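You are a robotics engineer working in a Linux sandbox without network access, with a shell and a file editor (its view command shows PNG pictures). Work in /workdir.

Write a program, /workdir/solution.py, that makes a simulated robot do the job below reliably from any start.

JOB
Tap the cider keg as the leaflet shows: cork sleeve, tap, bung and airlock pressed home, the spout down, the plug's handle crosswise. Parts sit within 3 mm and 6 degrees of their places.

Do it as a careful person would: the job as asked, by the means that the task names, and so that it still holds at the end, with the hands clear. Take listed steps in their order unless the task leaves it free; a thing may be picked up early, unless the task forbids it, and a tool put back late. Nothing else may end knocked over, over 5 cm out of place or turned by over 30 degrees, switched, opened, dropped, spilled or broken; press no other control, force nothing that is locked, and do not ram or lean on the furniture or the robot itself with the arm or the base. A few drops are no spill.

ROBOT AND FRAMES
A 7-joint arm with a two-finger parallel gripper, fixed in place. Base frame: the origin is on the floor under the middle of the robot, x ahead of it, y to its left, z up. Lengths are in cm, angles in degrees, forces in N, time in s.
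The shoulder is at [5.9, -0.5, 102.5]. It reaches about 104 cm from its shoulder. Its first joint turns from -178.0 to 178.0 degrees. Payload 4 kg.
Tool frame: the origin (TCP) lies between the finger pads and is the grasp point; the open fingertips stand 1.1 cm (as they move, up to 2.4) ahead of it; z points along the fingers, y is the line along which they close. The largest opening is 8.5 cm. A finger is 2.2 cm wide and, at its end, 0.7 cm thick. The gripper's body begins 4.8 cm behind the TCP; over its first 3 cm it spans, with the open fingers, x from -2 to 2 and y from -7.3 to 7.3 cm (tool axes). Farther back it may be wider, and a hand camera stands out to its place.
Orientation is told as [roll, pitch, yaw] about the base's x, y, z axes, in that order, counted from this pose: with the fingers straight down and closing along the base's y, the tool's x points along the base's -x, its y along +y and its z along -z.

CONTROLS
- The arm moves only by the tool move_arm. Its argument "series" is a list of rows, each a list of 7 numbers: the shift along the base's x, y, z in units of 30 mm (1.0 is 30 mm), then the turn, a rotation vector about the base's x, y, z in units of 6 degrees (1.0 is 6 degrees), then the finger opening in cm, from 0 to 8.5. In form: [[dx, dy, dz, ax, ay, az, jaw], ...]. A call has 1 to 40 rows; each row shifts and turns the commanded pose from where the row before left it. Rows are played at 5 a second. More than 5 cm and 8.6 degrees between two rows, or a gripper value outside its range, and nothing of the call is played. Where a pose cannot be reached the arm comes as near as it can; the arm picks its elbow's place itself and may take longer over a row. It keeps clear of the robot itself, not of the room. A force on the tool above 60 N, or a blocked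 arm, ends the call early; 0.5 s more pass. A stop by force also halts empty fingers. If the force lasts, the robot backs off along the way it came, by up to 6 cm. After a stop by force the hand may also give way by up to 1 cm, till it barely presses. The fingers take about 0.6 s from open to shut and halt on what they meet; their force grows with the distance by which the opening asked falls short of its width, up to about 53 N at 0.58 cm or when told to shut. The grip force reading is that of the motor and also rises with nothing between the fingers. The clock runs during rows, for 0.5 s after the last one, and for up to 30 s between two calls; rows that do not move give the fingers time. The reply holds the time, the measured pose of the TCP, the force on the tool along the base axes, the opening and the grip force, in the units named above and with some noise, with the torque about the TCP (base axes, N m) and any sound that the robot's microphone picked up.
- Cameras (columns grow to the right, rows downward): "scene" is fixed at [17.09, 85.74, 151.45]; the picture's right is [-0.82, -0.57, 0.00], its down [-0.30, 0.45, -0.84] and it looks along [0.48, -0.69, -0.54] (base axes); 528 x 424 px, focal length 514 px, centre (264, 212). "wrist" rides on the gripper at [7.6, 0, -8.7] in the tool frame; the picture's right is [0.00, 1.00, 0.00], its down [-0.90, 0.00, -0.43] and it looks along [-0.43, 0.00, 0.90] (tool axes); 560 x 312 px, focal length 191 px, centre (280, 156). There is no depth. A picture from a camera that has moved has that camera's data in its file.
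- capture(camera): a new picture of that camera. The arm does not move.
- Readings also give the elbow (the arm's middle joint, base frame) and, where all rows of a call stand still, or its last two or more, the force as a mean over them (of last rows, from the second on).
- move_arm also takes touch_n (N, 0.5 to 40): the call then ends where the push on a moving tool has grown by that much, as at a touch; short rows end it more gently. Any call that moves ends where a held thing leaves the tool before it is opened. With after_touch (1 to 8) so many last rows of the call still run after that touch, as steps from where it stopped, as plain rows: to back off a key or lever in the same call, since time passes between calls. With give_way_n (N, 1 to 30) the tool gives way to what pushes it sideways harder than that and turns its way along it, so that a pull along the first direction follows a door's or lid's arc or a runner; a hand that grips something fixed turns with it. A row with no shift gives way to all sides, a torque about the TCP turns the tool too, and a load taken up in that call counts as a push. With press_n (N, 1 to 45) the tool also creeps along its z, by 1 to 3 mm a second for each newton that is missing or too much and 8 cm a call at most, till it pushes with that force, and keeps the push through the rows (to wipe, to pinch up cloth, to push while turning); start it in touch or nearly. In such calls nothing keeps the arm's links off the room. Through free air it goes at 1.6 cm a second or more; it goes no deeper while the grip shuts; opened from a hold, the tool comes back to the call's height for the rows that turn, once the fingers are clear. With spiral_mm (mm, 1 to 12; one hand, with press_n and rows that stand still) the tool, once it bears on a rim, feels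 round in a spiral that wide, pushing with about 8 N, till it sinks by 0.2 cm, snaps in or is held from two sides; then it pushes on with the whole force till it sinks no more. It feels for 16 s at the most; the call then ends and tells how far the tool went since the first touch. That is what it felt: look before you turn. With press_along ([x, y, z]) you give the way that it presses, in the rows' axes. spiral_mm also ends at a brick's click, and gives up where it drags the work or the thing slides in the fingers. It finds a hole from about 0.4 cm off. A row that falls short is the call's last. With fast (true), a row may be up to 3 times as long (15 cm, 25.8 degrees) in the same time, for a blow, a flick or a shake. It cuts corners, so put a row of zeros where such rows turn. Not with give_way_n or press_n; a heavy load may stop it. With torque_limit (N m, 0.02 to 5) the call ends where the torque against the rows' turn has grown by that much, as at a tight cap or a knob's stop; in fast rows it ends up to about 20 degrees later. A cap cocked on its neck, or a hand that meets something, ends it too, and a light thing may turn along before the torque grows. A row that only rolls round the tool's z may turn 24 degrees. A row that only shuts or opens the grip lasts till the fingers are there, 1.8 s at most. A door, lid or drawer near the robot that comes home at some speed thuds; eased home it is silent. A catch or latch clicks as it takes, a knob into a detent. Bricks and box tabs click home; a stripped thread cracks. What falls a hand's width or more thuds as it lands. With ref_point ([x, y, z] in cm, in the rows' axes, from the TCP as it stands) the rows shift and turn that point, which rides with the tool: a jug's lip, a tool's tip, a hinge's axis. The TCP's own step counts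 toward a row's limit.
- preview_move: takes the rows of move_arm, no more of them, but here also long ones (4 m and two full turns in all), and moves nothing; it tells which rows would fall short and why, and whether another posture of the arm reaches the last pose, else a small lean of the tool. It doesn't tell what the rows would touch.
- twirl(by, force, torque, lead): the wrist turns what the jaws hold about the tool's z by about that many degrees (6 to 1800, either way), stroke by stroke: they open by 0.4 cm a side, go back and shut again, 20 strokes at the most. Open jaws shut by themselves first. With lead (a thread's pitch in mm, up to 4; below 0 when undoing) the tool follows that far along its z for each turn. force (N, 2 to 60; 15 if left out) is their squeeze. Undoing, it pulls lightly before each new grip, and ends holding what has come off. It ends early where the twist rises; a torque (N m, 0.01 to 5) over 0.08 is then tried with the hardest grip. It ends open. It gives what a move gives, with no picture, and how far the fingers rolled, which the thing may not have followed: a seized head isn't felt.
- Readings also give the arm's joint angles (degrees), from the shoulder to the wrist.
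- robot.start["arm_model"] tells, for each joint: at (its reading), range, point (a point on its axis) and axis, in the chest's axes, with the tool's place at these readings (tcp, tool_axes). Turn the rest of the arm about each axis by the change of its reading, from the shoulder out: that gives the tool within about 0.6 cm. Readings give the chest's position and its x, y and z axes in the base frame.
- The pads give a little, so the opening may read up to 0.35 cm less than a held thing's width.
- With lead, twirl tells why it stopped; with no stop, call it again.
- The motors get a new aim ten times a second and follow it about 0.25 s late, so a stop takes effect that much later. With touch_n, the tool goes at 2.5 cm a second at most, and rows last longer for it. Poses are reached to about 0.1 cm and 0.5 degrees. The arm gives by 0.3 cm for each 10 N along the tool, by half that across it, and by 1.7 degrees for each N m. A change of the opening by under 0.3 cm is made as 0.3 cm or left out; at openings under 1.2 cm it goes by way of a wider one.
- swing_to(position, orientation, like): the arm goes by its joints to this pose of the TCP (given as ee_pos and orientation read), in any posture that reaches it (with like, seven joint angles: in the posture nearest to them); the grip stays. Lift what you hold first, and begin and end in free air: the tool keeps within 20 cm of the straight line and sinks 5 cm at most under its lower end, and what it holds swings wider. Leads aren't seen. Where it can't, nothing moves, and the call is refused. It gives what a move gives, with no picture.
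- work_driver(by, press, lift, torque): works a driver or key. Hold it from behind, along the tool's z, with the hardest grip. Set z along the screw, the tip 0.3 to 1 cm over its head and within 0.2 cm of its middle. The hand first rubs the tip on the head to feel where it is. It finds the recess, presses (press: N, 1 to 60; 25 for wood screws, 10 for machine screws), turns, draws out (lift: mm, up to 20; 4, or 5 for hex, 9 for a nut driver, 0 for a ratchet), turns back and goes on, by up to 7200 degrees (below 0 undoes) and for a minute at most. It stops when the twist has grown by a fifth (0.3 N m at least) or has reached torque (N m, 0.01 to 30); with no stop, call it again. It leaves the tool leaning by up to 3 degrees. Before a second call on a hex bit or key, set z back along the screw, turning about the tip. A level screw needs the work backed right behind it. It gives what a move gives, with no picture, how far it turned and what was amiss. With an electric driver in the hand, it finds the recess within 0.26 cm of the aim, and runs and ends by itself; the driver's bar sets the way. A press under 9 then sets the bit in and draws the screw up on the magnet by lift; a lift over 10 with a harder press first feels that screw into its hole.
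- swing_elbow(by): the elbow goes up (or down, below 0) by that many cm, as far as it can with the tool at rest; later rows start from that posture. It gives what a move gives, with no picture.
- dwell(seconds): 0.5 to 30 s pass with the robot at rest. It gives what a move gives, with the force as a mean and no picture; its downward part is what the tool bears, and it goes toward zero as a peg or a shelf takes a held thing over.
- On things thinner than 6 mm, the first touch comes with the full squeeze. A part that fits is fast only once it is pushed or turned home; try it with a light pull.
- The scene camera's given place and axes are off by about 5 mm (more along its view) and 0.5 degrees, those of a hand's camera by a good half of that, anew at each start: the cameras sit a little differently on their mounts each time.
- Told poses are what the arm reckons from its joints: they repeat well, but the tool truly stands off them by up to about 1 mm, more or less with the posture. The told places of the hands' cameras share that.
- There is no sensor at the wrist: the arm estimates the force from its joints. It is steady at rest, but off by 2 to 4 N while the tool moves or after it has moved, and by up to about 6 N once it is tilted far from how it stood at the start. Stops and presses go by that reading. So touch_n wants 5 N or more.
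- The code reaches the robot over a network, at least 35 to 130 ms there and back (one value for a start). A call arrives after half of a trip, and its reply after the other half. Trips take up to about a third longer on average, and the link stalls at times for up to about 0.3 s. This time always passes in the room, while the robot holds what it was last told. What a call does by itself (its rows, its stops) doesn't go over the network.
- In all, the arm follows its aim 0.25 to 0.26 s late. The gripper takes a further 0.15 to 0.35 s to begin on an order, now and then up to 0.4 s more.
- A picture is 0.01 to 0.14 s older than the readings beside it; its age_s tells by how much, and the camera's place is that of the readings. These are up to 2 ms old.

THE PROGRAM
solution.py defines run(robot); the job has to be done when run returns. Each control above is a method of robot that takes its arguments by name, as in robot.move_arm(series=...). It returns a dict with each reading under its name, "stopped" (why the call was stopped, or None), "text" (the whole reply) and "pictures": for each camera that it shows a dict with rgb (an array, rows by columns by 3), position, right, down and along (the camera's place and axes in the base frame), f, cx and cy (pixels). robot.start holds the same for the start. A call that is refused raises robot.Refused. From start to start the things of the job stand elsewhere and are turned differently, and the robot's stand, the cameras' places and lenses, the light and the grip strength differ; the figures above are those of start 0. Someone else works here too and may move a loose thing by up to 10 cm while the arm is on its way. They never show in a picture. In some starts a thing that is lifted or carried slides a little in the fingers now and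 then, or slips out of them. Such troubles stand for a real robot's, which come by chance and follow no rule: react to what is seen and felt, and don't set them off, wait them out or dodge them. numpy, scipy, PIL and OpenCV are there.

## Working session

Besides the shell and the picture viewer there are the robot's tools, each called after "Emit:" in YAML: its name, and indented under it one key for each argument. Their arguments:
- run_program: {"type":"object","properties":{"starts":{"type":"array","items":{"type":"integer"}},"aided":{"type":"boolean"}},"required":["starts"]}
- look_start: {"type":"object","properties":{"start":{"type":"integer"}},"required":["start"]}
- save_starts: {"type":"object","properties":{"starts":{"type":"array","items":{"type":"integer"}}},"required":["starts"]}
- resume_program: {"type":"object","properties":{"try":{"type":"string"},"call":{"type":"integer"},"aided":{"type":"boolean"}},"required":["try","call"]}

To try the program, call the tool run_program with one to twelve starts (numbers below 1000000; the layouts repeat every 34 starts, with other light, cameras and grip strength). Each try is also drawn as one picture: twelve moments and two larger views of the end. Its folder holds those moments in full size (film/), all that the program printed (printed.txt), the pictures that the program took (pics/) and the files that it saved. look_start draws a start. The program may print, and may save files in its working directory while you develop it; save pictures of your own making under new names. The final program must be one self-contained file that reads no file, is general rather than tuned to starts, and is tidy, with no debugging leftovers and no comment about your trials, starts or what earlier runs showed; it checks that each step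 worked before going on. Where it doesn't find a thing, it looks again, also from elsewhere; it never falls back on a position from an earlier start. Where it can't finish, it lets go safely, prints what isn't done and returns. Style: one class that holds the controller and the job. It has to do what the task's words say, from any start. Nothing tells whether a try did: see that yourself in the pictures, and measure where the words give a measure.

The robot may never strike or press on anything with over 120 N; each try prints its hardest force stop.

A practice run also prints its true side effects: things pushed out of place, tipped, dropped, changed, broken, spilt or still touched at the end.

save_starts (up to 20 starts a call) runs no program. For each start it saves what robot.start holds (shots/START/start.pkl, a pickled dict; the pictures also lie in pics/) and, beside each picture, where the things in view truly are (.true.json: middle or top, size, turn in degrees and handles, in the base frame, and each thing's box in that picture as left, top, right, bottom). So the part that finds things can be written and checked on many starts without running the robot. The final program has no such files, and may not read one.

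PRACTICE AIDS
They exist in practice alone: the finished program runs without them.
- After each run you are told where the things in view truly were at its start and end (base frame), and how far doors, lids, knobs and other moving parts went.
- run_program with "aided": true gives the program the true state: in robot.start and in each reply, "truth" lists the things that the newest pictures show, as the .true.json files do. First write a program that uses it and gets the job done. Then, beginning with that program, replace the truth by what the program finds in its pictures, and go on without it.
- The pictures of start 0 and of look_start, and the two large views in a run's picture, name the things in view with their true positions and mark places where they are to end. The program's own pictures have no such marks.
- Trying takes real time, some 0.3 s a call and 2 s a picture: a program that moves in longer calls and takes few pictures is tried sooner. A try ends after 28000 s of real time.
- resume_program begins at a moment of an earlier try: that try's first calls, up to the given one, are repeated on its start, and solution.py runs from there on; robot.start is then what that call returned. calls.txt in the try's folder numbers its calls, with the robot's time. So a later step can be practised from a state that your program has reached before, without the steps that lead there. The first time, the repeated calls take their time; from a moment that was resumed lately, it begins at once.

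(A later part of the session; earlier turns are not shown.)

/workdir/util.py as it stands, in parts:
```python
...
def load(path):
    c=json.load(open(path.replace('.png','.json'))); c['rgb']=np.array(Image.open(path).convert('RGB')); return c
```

View /workdir/pics/l008.png

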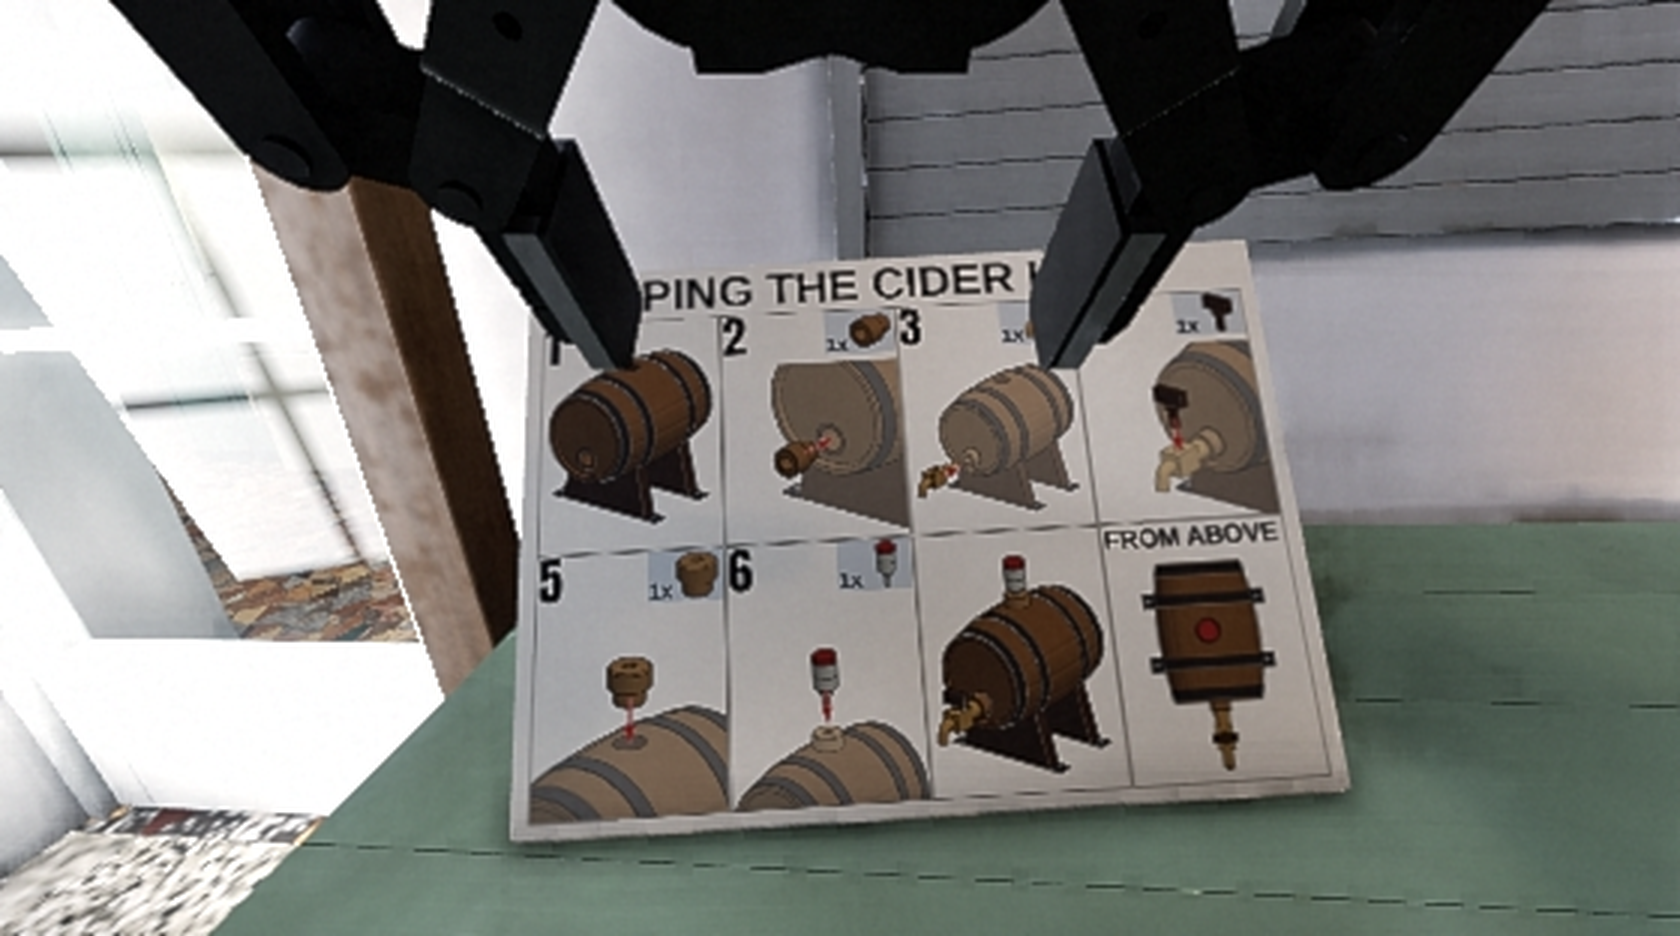

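View /workdir/pics/l011.png

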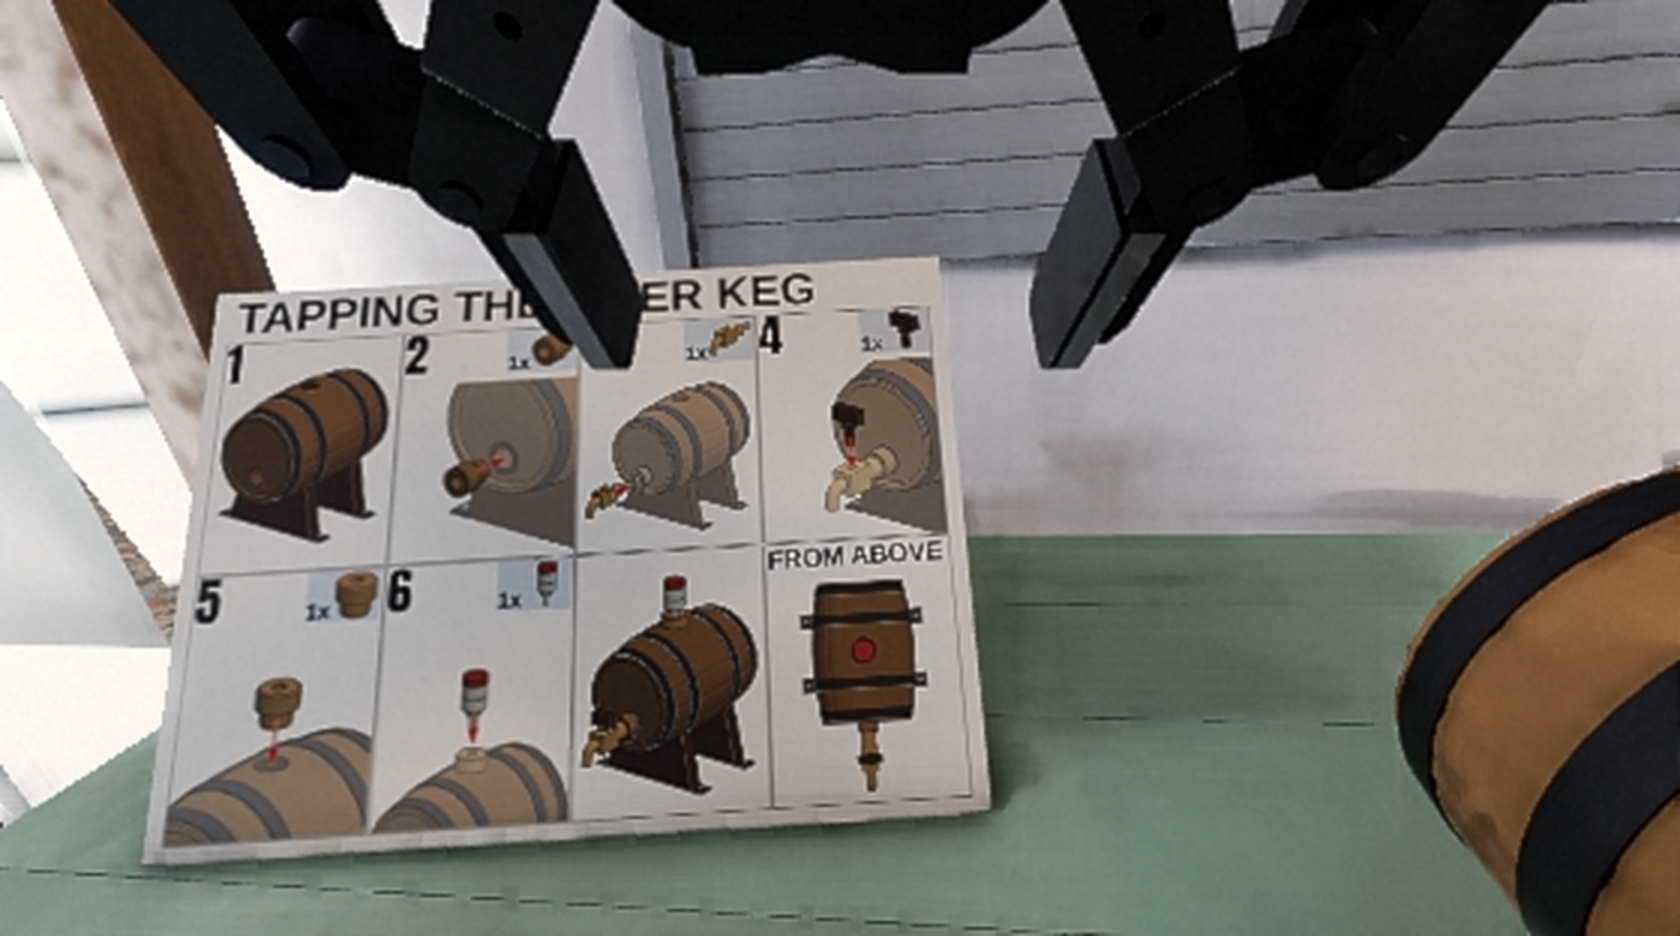

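```bash
cd /workdir; python3 -c "
from PIL import Image
W=Image.new('RGB',(560*3,312*3))
for j,n in enumerate(['004','014','017','019','021','025','029','031']):
    W.paste(Image.open(f'runs/004_start0/pics/{n}_wrist.png').rotate(180),((j%3)*560,(j//3)*312))
W.save('pics/a.png')
"
```

```text
(no output)
```

View /workdir/pics/a.png

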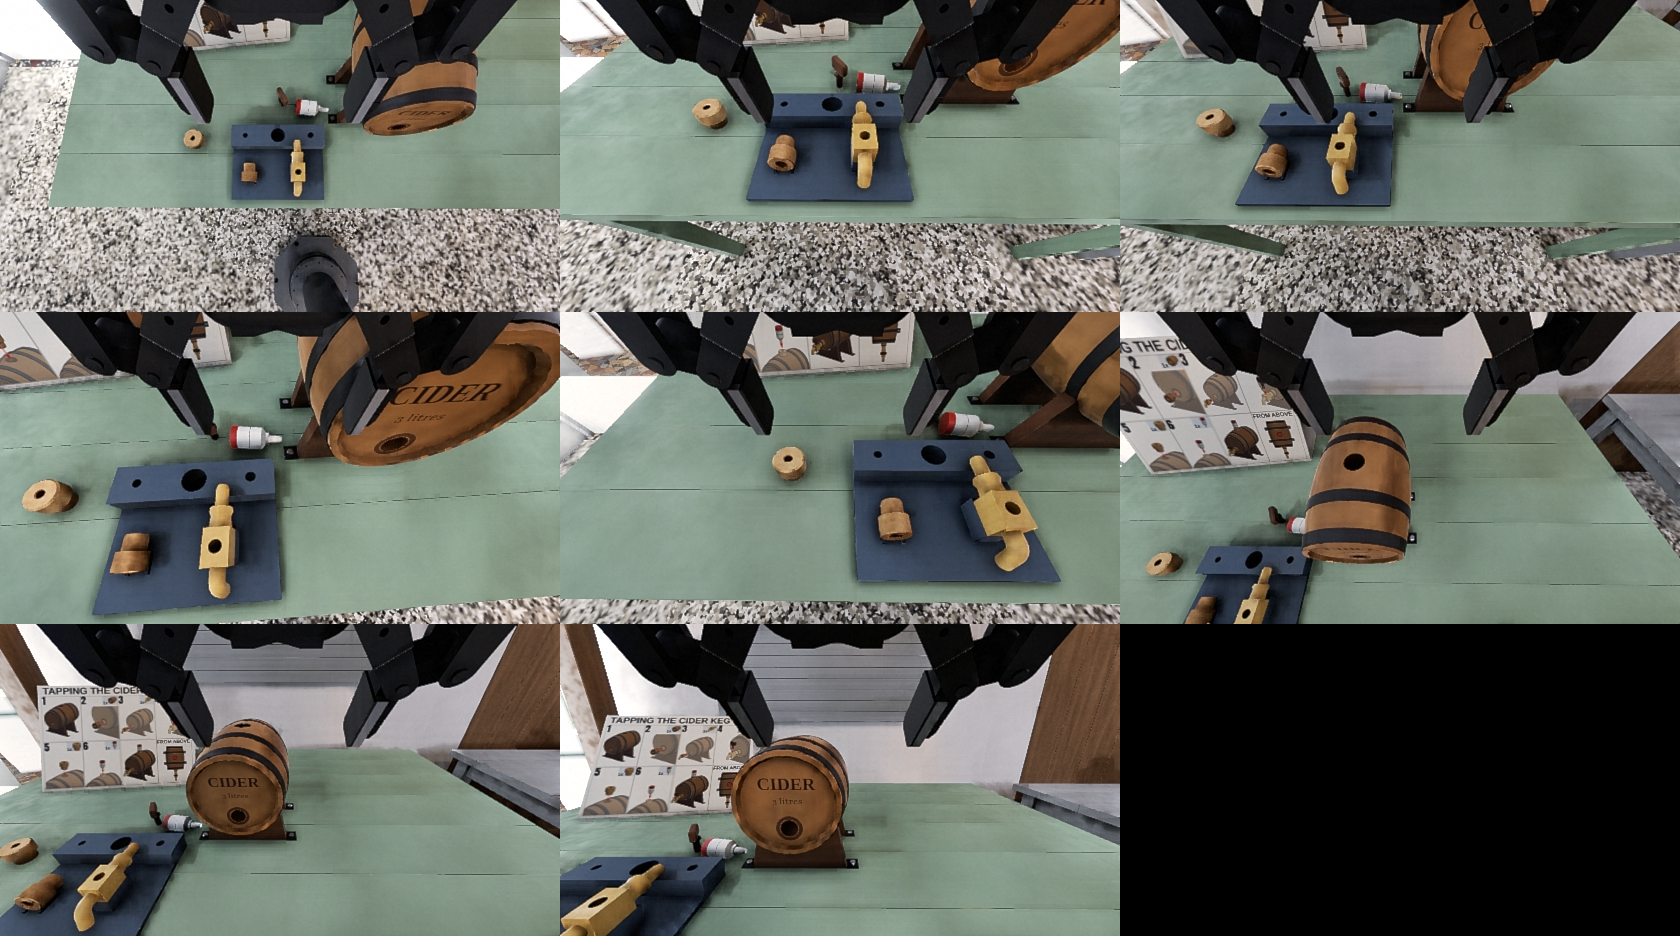

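```bash
cd /workdir; cat > base.py <<'EOF'
import numpy as np, json, pickle
from scipy.spatial.transform import Rotation as Rot
R0=np.diag([-1.,1.,-1.])
CAM=np.array([7.6,0,-8.7])
UP=np.array([0,0,1.])
def unit(v): v=np.asarray(v,float); return v/np.linalg.norm(v)
def rpy(r,p,y): return Rot.from_euler('xyz',[r,p,y],degrees=True).as_matrix()@R0
def to_rpy(R): return Rot.from_matrix(R@R0.T).as_euler('xyz',degrees=True)
def frame(z,y):
    z=unit(z); y=unit(np.asarray(y,float)-z*np.dot(y,z)); return np.stack([np.cross(y,z),y,z],1)
def hdir(a): return np.array([np.cos(np.radians(a)),np.sin(np.radians(a)),0])
class Kin:
    def __init__(s,start):
        m=start['arm_model']; c=np.array(start['chest position'])
        s.at=np.radians(m['at']); s.rng=np.radians(m['range']); s.pt=np.array(m['point'])+c
        s.ax=np.array(m['axis']); s.ax/=np.linalg.norm(s.ax,axis=1)[:,None]; s.tcp=np.array(m['tcp'])+c; s.Rt=np.array(m['tool_axes']).T
    def fk(s,q):
        n=len(q); R=np.tile(np.eye(3),(n,1,1)); t=np.zeros((n,3)); P=[];A=[]
        for j in range(7):
            P.append(R@s.pt[j]+t); A.append(R@s.ax[j])
            R=R@Rot.from_rotvec((q[:,j]-s.at[j])[:,None]*s.ax[j]).as_matrix()
            t=P[-1]-R@s.pt[j]
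        return R@s.tcp+t,R@s.Rt,np.stack(P,1),np.stack(A,1)
    def ik(s,p,R,q,iters=40):
        q=q.copy()
        for i in range(iters):
            t,Rr,P,A=s.fk(q)
            e=np.concatenate([(p-t)/30,Rot.from_matrix(R@Rr.transpose(0,2,1)).as_rotvec()],1)
            J=np.concatenate([np.cross(A,t[:,None]-P)/30,A],2).transpose(0,2,1)
            dq=(J.transpose(0,2,1)@np.linalg.solve(J@J.transpose(0,2,1)+0.003*np.eye(6),e[...,None]))[...,0]
            dq*=np.minimum(1,0.5/np.maximum(np.abs(dq).max(1),1e-9))[:,None]
            q=(q+dq+np.pi)%(2*np.pi)-np.pi
        return q,np.linalg.norm(e,axis=1),P
    def best(s,p,R,now,n=120):
        rs=np.random.default_rng(0); az=np.arctan2(p[1],p[0]-6)
        q=np.stack([az+rs.uniform(-1,1,n),rs.uniform(.1,1.2,n),rs.uniform(-1.2,1.2,n),rs.uniform(.6,2.2,n),rs.uniform(-2,2,n),rs.uniform(-1.8,1.8,n),rs.uniform(-3,3,n)],1)
        q[0]=now
        q,e,P=s.ik(p,R,q)
        mar=np.degrees(np.minimum(q-s.rng[:,0],s.rng[:,1]-q)).min(1)
        cost=np.abs(q-now).sum(1)*3+np.maximum(0,20-mar)*2+(P[:,3,2].max()-P[:,3,2])*1.0
        cost[(e>0.01)|(mar<2)]=1e9
        i=np.argmin(cost)
        return (q[i],mar[i]) if cost[i]<1e9 else (None,None)
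class Arm:
    def __init__(s,robot):
        s.r=robot; s.take(robot.start); s.p=s.mp.copy(); s.R=s.mR.copy(); s.jaw=8.5; s.n=0; s.shots=[]
        s.k=Kin(robot.start) if 'arm_model' in robot.start else None
    def take(s,o):
        s.o=o; s.mp=np.array(o['ee_pos'],float); s.mR=rpy(*o['orientation']); s.q=np.radians(o['joint angles']); return o
    def rows(s,p,R,jaw,step=4.0,turn=8.0):
        d=np.asarray(p,float)-s.p; w=Rot.from_matrix(R@s.R.T).as_rotvec(degrees=True)
        n=max(1,int(np.ceil(max(np.linalg.norm(d)/step,np.linalg.norm(w)/turn))))
        return [[*map(float,d/n/3),*map(float,w/n/6),float(jaw)]]*n
    def go(s,p=None,R=None,jaw=None,step=4.0,turn=8.0,hold=0,**kw):
        p=s.p if p is None else np.asarray(p,float); R=s.R if R is None else R; jaw=s.jaw if jaw is None else jaw
        rows=s.rows(p,R,jaw,step,turn)+[[0,0,0,0,0,0,float(jaw)]]*hold
        for i in range(0,len(rows),40):
            o=s.take(s.r.move_arm(series=rows[i:i+40],**kw))
            if o['stopped']: break
        s.jaw=jaw
        if o['stopped'] or kw.get('press_n') or np.linalg.norm(s.mp-p)>1.5: s.p=s.mp.copy(); s.R=s.mR.copy(); print('RESYNC',o['text'])
        else: s.p=p.copy(); s.R=R.copy()
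        return o
    def swing(s,p,R,q=None):
        if q is None: q,mar=s.k.best(np.asarray(p,float),R,s.q)
        if q is None: print('no ik'); return None
        try: o=s.take(s.r.swing_to(position=[float(x) for x in p],orientation=[float(x) for x in to_rpy(R)],like=[float(x) for x in np.degrees(q)]))
        except s.r.Refused as e: print('refused',e); return None
        s.p=np.array(p,float); s.R=R.copy(); s.log('swing like %s'%np.round(np.degrees(q)))
        return o
    def visit(s,p,R,zs=112):
        p=np.array(p,float); q,mar=s.k.best(p,R,s.q)
        if q is None: print('no ik',p); return False
        hi=np.array([p[0],p[1],max(zs,p[2])])
        qh,e,_=s.k.ik(hi,R,q[None])
        s.go([s.p[0],s.p[1],max(s.p[2],zs)])
        if s.swing(hi,R,qh[0]) is None: return False
        s.go(p,hold=1); return True
    def log(s,tag=''):
        o=s.o; print(tag,'t',o['time_s'],'pos',o['ee_pos'],'cmd',np.round(s.p,2),'ori',o['orientation'],np.round(to_rpy(s.R),1),'F',o['wrist_force'],'T',o['wrist_torque'],'w',o['grip_width'],o['finger_force'],'q',o['joint angles'],'stop',o['stopped'])
    def shot(s,tag=''):
        o=s.take(s.r.capture(camera='wrist')); c=dict(o['pictures']['wrist']); c.update(tag=tag,p=s.mp,R=s.mR,w=o['grip_width'],truth=o.get('truth')); s.shots.append(c); return c
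    def save(s): pickle.dump(s.shots,open('shots.pkl','wb'))
EOF
cat base.py > solution.py; cat >> solution.py <<'EOF'
def run(robot):
    a=Arm(robot)
    print(robot.preview_move(series=[[5,0,0,0,0,0,8.5],[25,0,0,0,0,0,8.5]]))
    def view(t,az,tilt,d,flip=False,tag=''):
        # tool axis tilted by tilt toward azimuth az, TCP d short of t; camera behind (flip: ahead)
        z=np.sin(np.radians(tilt))*hdir(az)-np.cos(np.radians(tilt))*UP
        R=frame(z,hdir(az+90)*(-1 if flip else 1))
        if a.visit(np.array(t)-d*z+R[:,0]*1.5,R,108):
            a.log(tag); a.shot(tag)
    for az in (0,90,180,-90): view([58,20,76],az,0,26,tag='over')
    for az in (10,90,180,-90): view([69,-2,95],az,0,6,tag='top')
    view([59,-2.5,85],0,45,8,tag='head')
    view([59,-2.5,85],0,75,8,True,tag='head')
    view([59,-2.5,85],-30,45,9,tag='head')
    view([59,-2.5,85],30,45,9,tag='head')
    view([69,-2,88],90,45,17,tag='side')
    view([69,-2,88],-90,40,19,tag='side')
    for az in (0,90,180,-90): view([51.5,25.6,77],az,0,5,tag='sleeve')
    view([51.5,25.6,77],-90,35,6,tag='sleeve')
    view([51.5,25.6,77],0,35,6,tag='sleeve')
    view([51.5,15.6,78],0,0,6,tag='tap')
    view([51.,15.6,78],90,0,6,tag='tap')
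    view([49.5,15.6,78],-90,0,6,tag='tap')
    view([49.5,15.6,78],90,35,7,tag='tap')
    view([49.5,15.6,78],0,35,7,tag='tap')
    view([58.7,37.9,76],0,0,5,tag='bung')
    view([58.7,37.9,76],0,40,5,tag='bung')
    view([58.7,37.9,76],-90,40,5,tag='bung')
    view([67.9,19.5,77],-90,0,6,tag='plug')
    view([67.9,19.5,77],-60,40,5,tag='plug')
    view([67.9,19.5,77],-100,35,5,tag='plug')
    view([67.9,19.5,77],0,10,6,tag='plug')
    a.go([55,20,110])
    for j in (8.5,6,4,3,2,1,0):
        a.go(jaw=j,hold=3); a.log('jaw'); a.shot('jaw')
    a.save()
EOF
```

```text
(no output)
```

Emit:
run_program:
  starts: [0]
  aided: true

```text
start 0: the program crashed; ended at 19 s after 5 calls; force stops 0; side effects: none; picture: runs/005_start0/film.png
truly, at the start (base frame, cm): tap plug middle [67.9, 18.7, 76.5], turned 30.0 degrees; cork sleeve middle [51.5, 25.6, 76.4], turned -90.0 degrees; wooden tap middle [52.3, 15.6, 78.1], turned -90.0 degrees; wooden bung middle [58.7, 37.9, 75.7], turned -142.0 degrees; white airlock middle [66.3, 11.9, 75.6], turned -178.0 degrees
truly, at the end (base frame, cm): tap plug middle [67.9, 18.7, 76.5], turned 30.0 degrees; cork sleeve middle [51.5, 25.6, 76.4], turned -90.0 degrees; wooden tap middle [52.3, 15.6, 78.1], turned -90.0 degrees; wooden bung middle [58.7, 37.9, 75.7], turned -142.0 degrees; white airlock middle [66.3, 11.9, 75.6], turned -178.0 degrees; fittings board middle [53.8, 19.6, 75.7], turned -90.0 degrees; leaflet middle [92.3, 38.7, 87.3], turned -83.0 degrees
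{'stopped': None, 'text': 'would fall short: row 2 (row 2: joint 6 at its end (1 is at the shoulder); short by 62.6 cm and 0.0 degrees; no clear posture reaches the last pose from here)', 'would fall short': 'row 2 (row 2: joint 6 at its end (1 is at the shoulder); short by 62.6 cm and 0.0 degrees; no clear posture reaches the last pose from here)', 'truth': [{'name': 'tap plug', 'centre': [67.9, 18.7, 76.5], 'size': [4.0, 1.9, 5.1], 'yaw': 30.0, 'tilt': 0, 'foot_top_z': [74.0, 79.1]}, {'name': 'cork sleeve', 'centre': [51.5, 25.6, 76.4], 'size': [3.2, 3.2, 3.8], 'yaw': -90.0, 'tilt': 90, 'foot_top_z': [74.8, 78.0]}, {'name': 'wooden tap', 'centre': [52.3, 15.6, 78.1], 'size': [2.6, 3.8, 11.2], 'yaw': -90.0, 'tilt': 90, 'foot_top_z': [76.2, 80.0]}, {'name': 'wooden bung', 'centre': [58.7, 37.9, 75.7], 'size': [4.0, 4.0, 3.4], 'yaw': -142.0, 'tilt': 0, 'foot_top_z': [74.0, 77.4]}, {'name': 'white airlock', 'centre': [66.3, 11.9, 75.6], 'size': [3.4, 3.4, 7.4], 'yaw': -178.0, 'tilt': 88, 'foot_top_z': [73.4, 77.9]}], 'pictures': {}}
swing like [ 17.  34. -10.  55.   6.  92. 155.] t 17.6 pos [56.52, 19.96, 108.02] cmd [ 56.5  20.  108. ] ori [-0.3, 0.0, -0.2] [ 0.  0. -0.] F [0.2, -1.5, 0.6] T [0.18, 0.02, 0.04] w 8.5 0.0 q [15.4, 33.9, -13.5, 54.2, 7.7, 92.7, 153.6] stop None
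over t 18.7 pos [56.49, 19.98, 101.98] cmd [ 56.5  20.  102. ] ori [-0.3, 0.1, -0.2] [ 0.  0. -0.] F [1.2, 1.9, -0.3] T [-0.46, 0.15, -0.08] w 8.5 0.1 q [15.4, 34.4, -12.1, 64.4, 7.1, 82.1, 153.4] stop None
Traceback (most recent call last):
  File "solution.py", line 93, in run
    for az in (0,90,180,-90): view([58,20,76],az,0,26,tag='over')
                              ~~~~^^^^^^^^^^^^^^^^^^^^^^^^^^^^^^^
  File "solution.py", line 92, in view
    a.log(tag); a.shot(tag)
                ~~~~~~^^^^^
  File "solution.py", line 82, in shot
    o=s.take(s.r.capture(camera='wrist')); c=dict(o['pictures']['wrist']); c.update(tag=tag,p=s.mp,R=s.mR,w=o['grip_width'],truth=o.get('truth')); s.shots.append(c); return c
  File "solution.py", line 49, in take
    s.o=o; s.mp=np.array(o['ee_pos'],float); s.mR=rpy(*o['orientation']); s.q=np.radians(o['joint angles']); return o
                         ~^^^^^^^^^^
KeyError: 'ee_pos'
```

```bash
cd /workdir; sed -i "s/o=s.take(s.r.capture(camera='wrist')); c=dict(o\['pictures'\]\['wrist'\]); c.update(tag=tag,p=s.mp,R=s.mR,w=o\['grip_width'\]/o=s.r.capture(camera='wrist'); c=dict(o['pictures']['wrist']); c.update(tag=tag,p=s.mp,R=s.mR,w=s.o['grip_width']/" base.py solution.py; cat runs/005_start0/calls.txt
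```

```text
1 0.0 s preview_move
2 1.3 s move_arm
3 17.6 s swing_to
4 18.7 s move_arm
5 18.8 s capture
```

Emit:
run_program:
  starts: [0]
  aided: true

```text
start 0: the program ran to its end; ended at 299 s after 118 calls; force stops 0; side effects: none; picture: runs/006_start0/film.png
truly, at the start (base frame, cm): tap plug middle [67.9, 18.7, 76.5], turned 30.0 degrees; cork sleeve middle [51.5, 25.6, 76.4], turned -90.0 degrees; wooden tap middle [52.3, 15.6, 78.1], turned -90.0 degrees; wooden bung middle [58.7, 37.9, 75.7], turned -142.0 degrees; white airlock middle [66.3, 11.9, 75.6], turned -178.0 degrees
truly, at the end (base frame, cm): tap plug middle [67.9, 18.7, 76.5], turned 30.0 degrees; cork sleeve middle [51.5, 25.6, 76.4], turned -90.0 degrees; wooden tap middle [52.3, 15.6, 78.1], turned -90.0 degrees; wooden bung middle [58.7, 37.9, 75.7], turned -142.0 degrees; white airlock middle [66.3, 11.9, 75.6], turned -178.0 degrees; fittings board middle [53.8, 19.6, 75.7], turned -90.0 degrees
 it found no way there; nothing moved
swing like [ 37.  52.  -7.  33.  45. 101.  85.] t 271.9 pos [65.69, 23.26, 108.05] cmd [ 65.72  23.28 108.  ] ori [0.0, -40.0, -59.8] [  0. -40. -60.] F [-0.9, 0.8, 0.2] T [-0.32, -0.08, -0.21] w 8.5 0.0 q [36.9, 51.6, -7.9, 33.2, 46.3, 101.3, 85.0] stop None
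plug t 274.2 pos [65.72, 23.26, 79.84] cmd [65.72 23.28 79.87] ori [-0.1, -40.1, -59.7] [  0. -40. -60.] F [3.0, -2.1, 1.1] T [0.17, 0.29, -0.27] w 8.5 0.1 q [36.6, 64.4, -5.8, 59.1, 47.6, 72.4, 59.1] stop None
no ik [68.6113689  23.53437353 80.23539557]
swing like [ 15.  39. -11.  46.  11.  87. 157.] t 281.6 pos [65.43, 19.59, 107.96] cmd [ 65.38  19.5  108.  ] ori [-0.1, -10.1, 0.0] [  0. -10.  -0.] F [2.1, -1.0, 2.0] T [-0.08, 0.27, -0.09] w 8.5 0.2 q [14.5, 39.2, -13.7, 45.8, 12.9, 86.6, 155.7] stop None
plug t 283.9 pos [65.41, 19.57, 82.61] cmd [65.38 19.5  82.65] ori [-0.1, -10.1, 0.0] [  0. -10.  -0.] F [2.8, -1.1, -0.8] T [-0.03, 0.42, -0.07] w 8.5 0.1 q [14.0, 48.8, -11.1, 75.4, 16.3, 47.9, 149.3] stop None
jaw t 287.4 pos [54.97, 20.02, 109.93] cmd [ 55.  20. 110.] ori [-0.1, -10.1, 0.0] [  0. -10.  -0.] F [-0.6, -1.4, 0.3] T [0.04, -0.16, -0.08] w 8.5 0.1 q [15.2, 24.1, -15.7, 67.8, 11.5, 80.2, 149.8] stop None
jaw t 289.6 pos [54.97, 20.01, 109.94] cmd [ 55.  20. 110.] ori [-0.1, -10.1, 0.0] [  0. -10.  -0.] F [-0.7, -1.5, 0.6] T [0.06, -0.16, -0.08] w 6.01 0.0 q [15.2, 24.1, -15.7, 67.8, 11.5, 80.2, 149.8] stop None
jaw t 291.4 pos [54.97, 20.01, 109.94] cmd [ 55.  20. 110.] ori [-0.1, -10.1, 0.0] [  0. -10.  -0.] F [-0.7, -1.3, 0.5] T [0.04, -0.17, -0.09] w 4.02 0.1 q [15.2, 24.1, -15.7, 67.8, 11.5, 80.2, 149.8] stop None
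jaw t 293.2 pos [54.97, 20.02, 109.94] cmd [ 55.  20. 110.] ori [-0.1, -10.1, 0.0] [  0. -10.  -0.] F [-0.7, -1.5, 0.7] T [0.05, -0.16, -0.09] w 3.0 0.1 q [15.2, 24.1, -15.7, 67.8, 11.5, 80.2, 149.8] stop None
jaw t 295.1 pos [54.97, 20.01, 109.93] cmd [ 55.  20. 110.] ori [-0.1, -10.1, 0.0] [  0. -10.  -0.] F [-0.5, -1.4, 0.3] T [0.04, -0.15, -0.09] w 1.99 0.0 q [15.2, 24.1, -15.7, 67.8, 11.5, 80.2, 149.8] stop None
jaw t 296.6 pos [54.97, 20.01, 109.94] cmd [ 55.  20. 110.] ori [-0.1, -10.1, 0.0] [  0. -10.  -0.] F [-0.5, -1.4, 0.6] T [0.05, -0.15, -0.09] w 1.01 0.0 q [15.2, 24.1, -15.7, 67.8, 11.5, 80.2, 149.8] stop None
jaw t 298.4 pos [54.97, 20.01, 109.93] cmd [ 55.  20. 110.] ori [-0.1, -10.1, 0.0] [  0. -10.  -0.] F [-0.8, -1.4, 0.3] T [0.05, -0.19, -0.09] w 0.0 40.2 q [15.2, 24.1, -15.7, 67.8, 11.5, 80.2, 149.8] stop None
```

```bash
cd /workdir; ls runs/006_start0; cut -c1-230 runs/006_start0/printed.txt | tail -n +2 | grep -v '^swing'; python3 -c "
import pickle
from PIL import Image, ImageDraw
S=pickle.load(open('runs/006_start0/shots.pkl','rb'))
print(len(S))
for k in range(0,len(S),12):
  W=Image.new('RGB',(560*3,312*4))
  for j,c in enumerate(S[k:k+12]):
    im=Image.fromarray(c['rgb']); ImageDraw.Draw(im).text((3,3),f'{k+j} '+c['tag'],fill='red')
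    W.paste(im,((j%3)*560,(j//3)*312))
  W.save(f'pics/a{k//12}.png')
"
```

```text
calls.txt
film
film.png
pics
printed.txt
shots.pkl
solution.py
over t 18.7 pos [56.48, 20.04, 101.95] cmd [ 56.5  20.  102. ] ori [0.1, 0.2, -0.1] [ 0.  0. -0.] F [1.2, 1.8, -0.1] T [-0.49, 0.2, -0.07] w 8.5 0.1 q [14.3, 34.5, -13.8, 64.4, 7.7, 82.1, 153.0] stop None
over t 35.0 pos [58.0, 18.52, 101.96] cmd [ 58.   18.5 102. ] ori [-0.1, -0.1, 90.1] [ 0.  0. 90.] F [1.8, -1.5, -1.9] T [0.02, 0.25, 0.04] w 8.5 0.0 q [14.1, 35.3, -10.5, 62.6, 6.1, 82.5, -113.5] stop None
over t 42.5 pos [59.48, 19.95, 101.97] cmd [ 59.5  20.  102. ] ori [0.0, -0.2, 179.7] [  0.   0. 180.] F [0.5, -0.6, 1.2] T [0.09, 0.05, -0.01] w 8.5 0.0 q [14.6, 38.7, -12.5, 56.7, 7.7, 85.5, -25.4] stop None
over t 49.8 pos [57.98, 21.54, 102.0] cmd [ 58.   21.5 102. ] ori [0.2, 0.0, -89.8] [  0.   0. -90.] F [1.2, 0.5, 1.0] T [-0.15, 0.16, 0.03] w 8.5 0.1 q [16.2, 37.1, -13.0, 59.5, 7.9, 83.9, 62.7] stop None
top t 63.8 pos [67.51, -2.29, 101.03] cmd [ 67.52  -2.26 101.  ] ori [0.1, -0.2, 10.1] [ 0.  0. 10.] F [-0.2, -3.5, 0.1] T [0.29, -0.04, -0.04] w 8.5 0.0 q [10.1, 47.3, 35.3, 45.4, -25.4, 92.6, -155.7] stop None
top t 70.7 pos [68.97, -3.55, 100.97] cmd [ 69.   -3.5 101. ] ori [0.1, 0.0, 89.9] [ 0.  0. 90.] F [1.1, -2.4, 2.8] T [0.3, 0.12, 0.05] w 8.5 0.1 q [6.4, 50.2, 32.3, 38.6, -24.3, 95.6, -76.9] stop None
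refused it found no way there; nothing moved
top t 83.5 pos [68.96, -0.47, 101.01] cmd [ 69.   -0.5 101. ] ori [0.1, 0.2, -90.0] [  0.   0. -90.] F [1.0, 0.0, 1.2] T [-0.08, 0.2, -0.1] w 8.5 0.1 q [7.4, 49.1, 25.8, 39.3, -19.5, 94.2, 98.6] stop None
head t 94.1 pos [52.25, -2.53, 89.65] cmd [52.28 -2.5  89.6 ] ori [0.7, -44.7, -0.4] [  0. -45.  -0.] F [2.0, -0.4, 1.0] T [-0.24, 0.23, -0.24] w 8.5 0.0 q [163.0, -21.4, 173.9, 141.9, 14.5, -27.8, 176.5] stop None
no ik [51.66082196 -2.5        88.5194411 ]
head t 104.2 pos [52.51, 1.2, 90.23] cmd [52.57  1.21 90.3 ] ori [-0.1, -45.0, -29.9] [  0. -45. -30.] F [1.8, -1.5, 0.9] T [0.05, 0.29, -0.15] w 8.5 0.1 q [67.9, 36.3, 62.6, 133.1, -15.6, -4.4, 145.8] stop None
head t 115.9 pos [52.56, -6.26, 90.27] cmd [52.57 -6.21 90.3 ] ori [-0.1, -44.9, 29.9] [  0. -45.  30.] F [1.9, -1.4, 0.9] T [-0.22, 0.15, -0.02] w 8.5 0.2 q [-21.9, 26.1, 13.3, 127.8, 90.7, -44.6, 140.9] stop None
no ik [ 69.         -15.08147545  98.96015511]
no ik [ 69.          11.36203125 101.590663  ]
sleeve t 130.0 pos [49.99, 25.59, 81.97] cmd [50.  25.6 82. ] ori [0.2, 0.1, 0.2] [ 0.  0. -0.] F [1.9, -1.0, 1.8] T [0.14, 0.43, 0.03] w 8.5 0.0 q [21.3, 42.3, -14.1, 90.9, 12.5, 48.3, 140.0] stop None
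sleeve t 148.4 pos [51.56, 24.11, 81.99] cmd [51.5 24.1 82. ] ori [0.0, 0.0, 90.1] [ 0.  0. 90.] F [1.3, -0.8, 4.9] T [0.0, 0.08, -0.09] w 8.5 0.1 q [21.5, 42.5, -10.2, 89.6, 9.1, 48.8, -125.1] stop None
sleeve t 157.8 pos [53.02, 25.59, 82.0] cmd [53.  25.6 82. ] ori [0.1, -0.2, 179.8] [  0.   0. 180.] F [2.6, -0.6, 0.6] T [0.01, 0.49, -0.05] w 8.5 0.2 q [23.2, 44.5, -9.0, 84.8, 8.1, 51.5, -34.9] stop None
sleeve t 167.1 pos [51.47, 27.13, 82.03] cmd [51.5 27.1 82. ] ori [0.1, -0.1, -89.9] [  0.   0. -90.] F [0.4, -1.6, 2.5] T [0.15, -0.13, -0.01] w 8.5 0.0 q [23.1, 44.2, -13.0, 86.3, 11.8, 50.8, 50.1] stop None
refused it found no way there; nothing moved
sleeve t 176.0 pos [46.88, 25.65, 81.04] cmd [46.83 25.6  81.05] ori [-0.3, -35.0, 0.2] [  0. -35.  -0.] F [2.1, -0.1, 0.6] T [-0.34, 0.1, -0.13] w 8.5 0.0 q [36.6, 37.8, -15.4, 125.3, 103.2, 35.2, 35.6] stop None
tap t 192.2 pos [50.02, 15.58, 84.05] cmd [50.  15.6 84. ] ori [-0.1, -0.2, 0.1] [ 0.  0. -0.] F [-0.4, -2.4, 1.3] T [0.05, -0.15, 0.09] w 8.5 0.1 q [42.2, 38.2, 35.0, 100.2, 152.7, -50.1, 5.0] stop None
tap t 202.3 pos [50.98, 14.14, 83.93] cmd [51.  14.1 84. ] ori [0.0, 0.1, 90.2] [ 0.  0. 90.] F [1.4, -2.0, 0.7] T [0.14, 0.16, -0.08] w 8.5 0.0 q [40.7, 39.2, 36.3, 99.2, 151.5, -51.1, 98.0] stop None
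tap t 216.1 pos [49.49, 17.13, 83.93] cmd [49.5 17.1 84. ] ori [-0.1, -0.2, -89.9] [  0.   0. -90.] F [0.9, -1.0, 1.8] T [-0.01, 0.15, 0.0] w 8.5 0.0 q [45.3, 39.0, 37.0, 99.9, 151.1, -51.0, -85.7] stop None
tap t 231.9 pos [49.51, 10.4, 82.85] cmd [49.5  10.36 82.87] ori [0.0, -34.9, 90.1] [  0. -35.  90.] F [0.0, -0.8, 2.8] T [-0.45, -0.06, 0.14] w 8.5 0.1 q [-5.0, 40.1, 6.8, 107.2, 129.1, -53.5, 139.4] stop None
tap t 245.8 pos [44.24, 15.54, 82.8] cmd [44.26 15.6  82.87] ori [-0.2, -35.3, 0.1] [  0. -35.  -0.] F [1.3, -1.8, 0.9] T [-0.17, 0.18, 0.03] w 8.5 0.1 q [26.2, 30.6, -14.6, 141.0, 124.6, 34.4, 20.9] stop None
bung t 256.9 pos [57.22, 37.91, 81.0] cmd [57.2 37.9 81. ] ori [0.1, 0.1, -0.1] [ 0.  0. -0.] F [1.3, -1.5, 1.8] T [0.13, 0.15, 0.06] w 8.5 0.0 q [30.5, 58.1, -14.1, 57.8, 13.0, 65.5, 136.4] stop None
bung t 265.7 pos [54.32, 37.84, 78.85] cmd [54.34 37.9  78.87] ori [-0.2, -40.0, 0.2] [  0. -40.  -0.] F [0.6, -2.0, 2.0] T [-0.04, 0.2, 0.07] w 8.5 0.1 q [47.0, 49.9, -9.2, 101.0, 89.4, 37.1, 49.5] stop None
no ik [58.7        42.26300471 78.8660408 ]
refused it found no way there; nothing moved
plug t 274.2 pos [65.72, 23.26, 79.84] cmd [65.72 23.28 79.87] ori [-0.1, -40.1, -59.7] [  0. -40. -60.] F [3.0, -2.1, 1.1] T [0.17, 0.29, -0.27] w 8.5 0.1 q [36.6, 64.4, -5.8, 59.1, 47.6, 72.4, 59.1] stop None
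no ik [68.6113689  23.53437353 80.23539557]
plug t 283.9 pos [65.41, 19.57, 82.61] cmd [65.38 19.5  82.65] ori [-0.1, -10.1, 0.0] [  0. -10.  -0.] F [2.8, -1.1, -0.8] T [-0.03, 0.42, -0.07] w 8.5 0.1 q [14.0, 48.8, -11.1, 75.4, 16.3, 47.9, 149.3] stop None
jaw t 287.4 pos [54.97, 20.02, 109.93] cmd [ 55.  20. 110.] ori [-0.1, -10.1, 0.0] [  0. -10.  -0.] F [-0.6, -1.4, 0.3] T [0.04, -0.16, -0.08] w 8.5 0.1 q [15.2, 24.1, -15.7, 67.8, 11.5, 80.2, 149.8] stop None
jaw t 289.6 pos [54.97, 20.01, 109.94] cmd [ 55.  20. 110.] ori [-0.1, -10.1, 0.0] [  0. -10.  -0.] F [-0.7, -1.5, 0.6] T [0.06, -0.16, -0.08] w 6.01 0.0 q [15.2, 24.1, -15.7, 67.8, 11.5, 80.2, 149.8] stop None
jaw t 291.4 pos [54.97, 20.01, 109.94] cmd [ 55.  20. 110.] ori [-0.1, -10.1, 0.0] [  0. -10.  -0.] F [-0.7, -1.3, 0.5] T [0.04, -0.17, -0.09] w 4.02 0.1 q [15.2, 24.1, -15.7, 67.8, 11.5, 80.2, 149.8] stop None
jaw t 293.2 pos [54.97, 20.02, 109.94] cmd [ 55.  20. 110.] ori [-0.1, -10.1, 0.0] [  0. -10.  -0.] F [-0.7, -1.5, 0.7] T [0.05, -0.16, -0.09] w 3.0 0.1 q [15.2, 24.1, -15.7, 67.8, 11.5, 80.2, 149.8] stop None
jaw t 295.1 pos [54.97, 20.01, 109.93] cmd [ 55.  20. 110.] ori [-0.1, -10.1, 0.0] [  0. -10.  -0.] F [-0.5, -1.4, 0.3] T [0.04, -0.15, -0.09] w 1.99 0.0 q [15.2, 24.1, -15.7, 67.8, 11.5, 80.2, 149.8] stop None
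jaw t 296.6 pos [54.97, 20.01, 109.94] cmd [ 55.  20. 110.] ori [-0.1, -10.1, 0.0] [  0. -10.  -0.] F [-0.5, -1.4, 0.6] T [0.05, -0.15, -0.09] w 1.01 0.0 q [15.2, 24.1, -15.7, 67.8, 11.5, 80.2, 149.8] stop None
jaw t 298.4 pos [54.97, 20.01, 109.93] cmd [ 55.  20. 110.] ori [-0.1, -10.1, 0.0] [  0. -10.  -0.] F [-0.8, -1.4, 0.3] T [0.05, -0.19, -0.09] w 0.0 40.2 q [15.2, 24.1, -15.7, 67.8, 11.5, 80.2, 149.8] stop None
31
```

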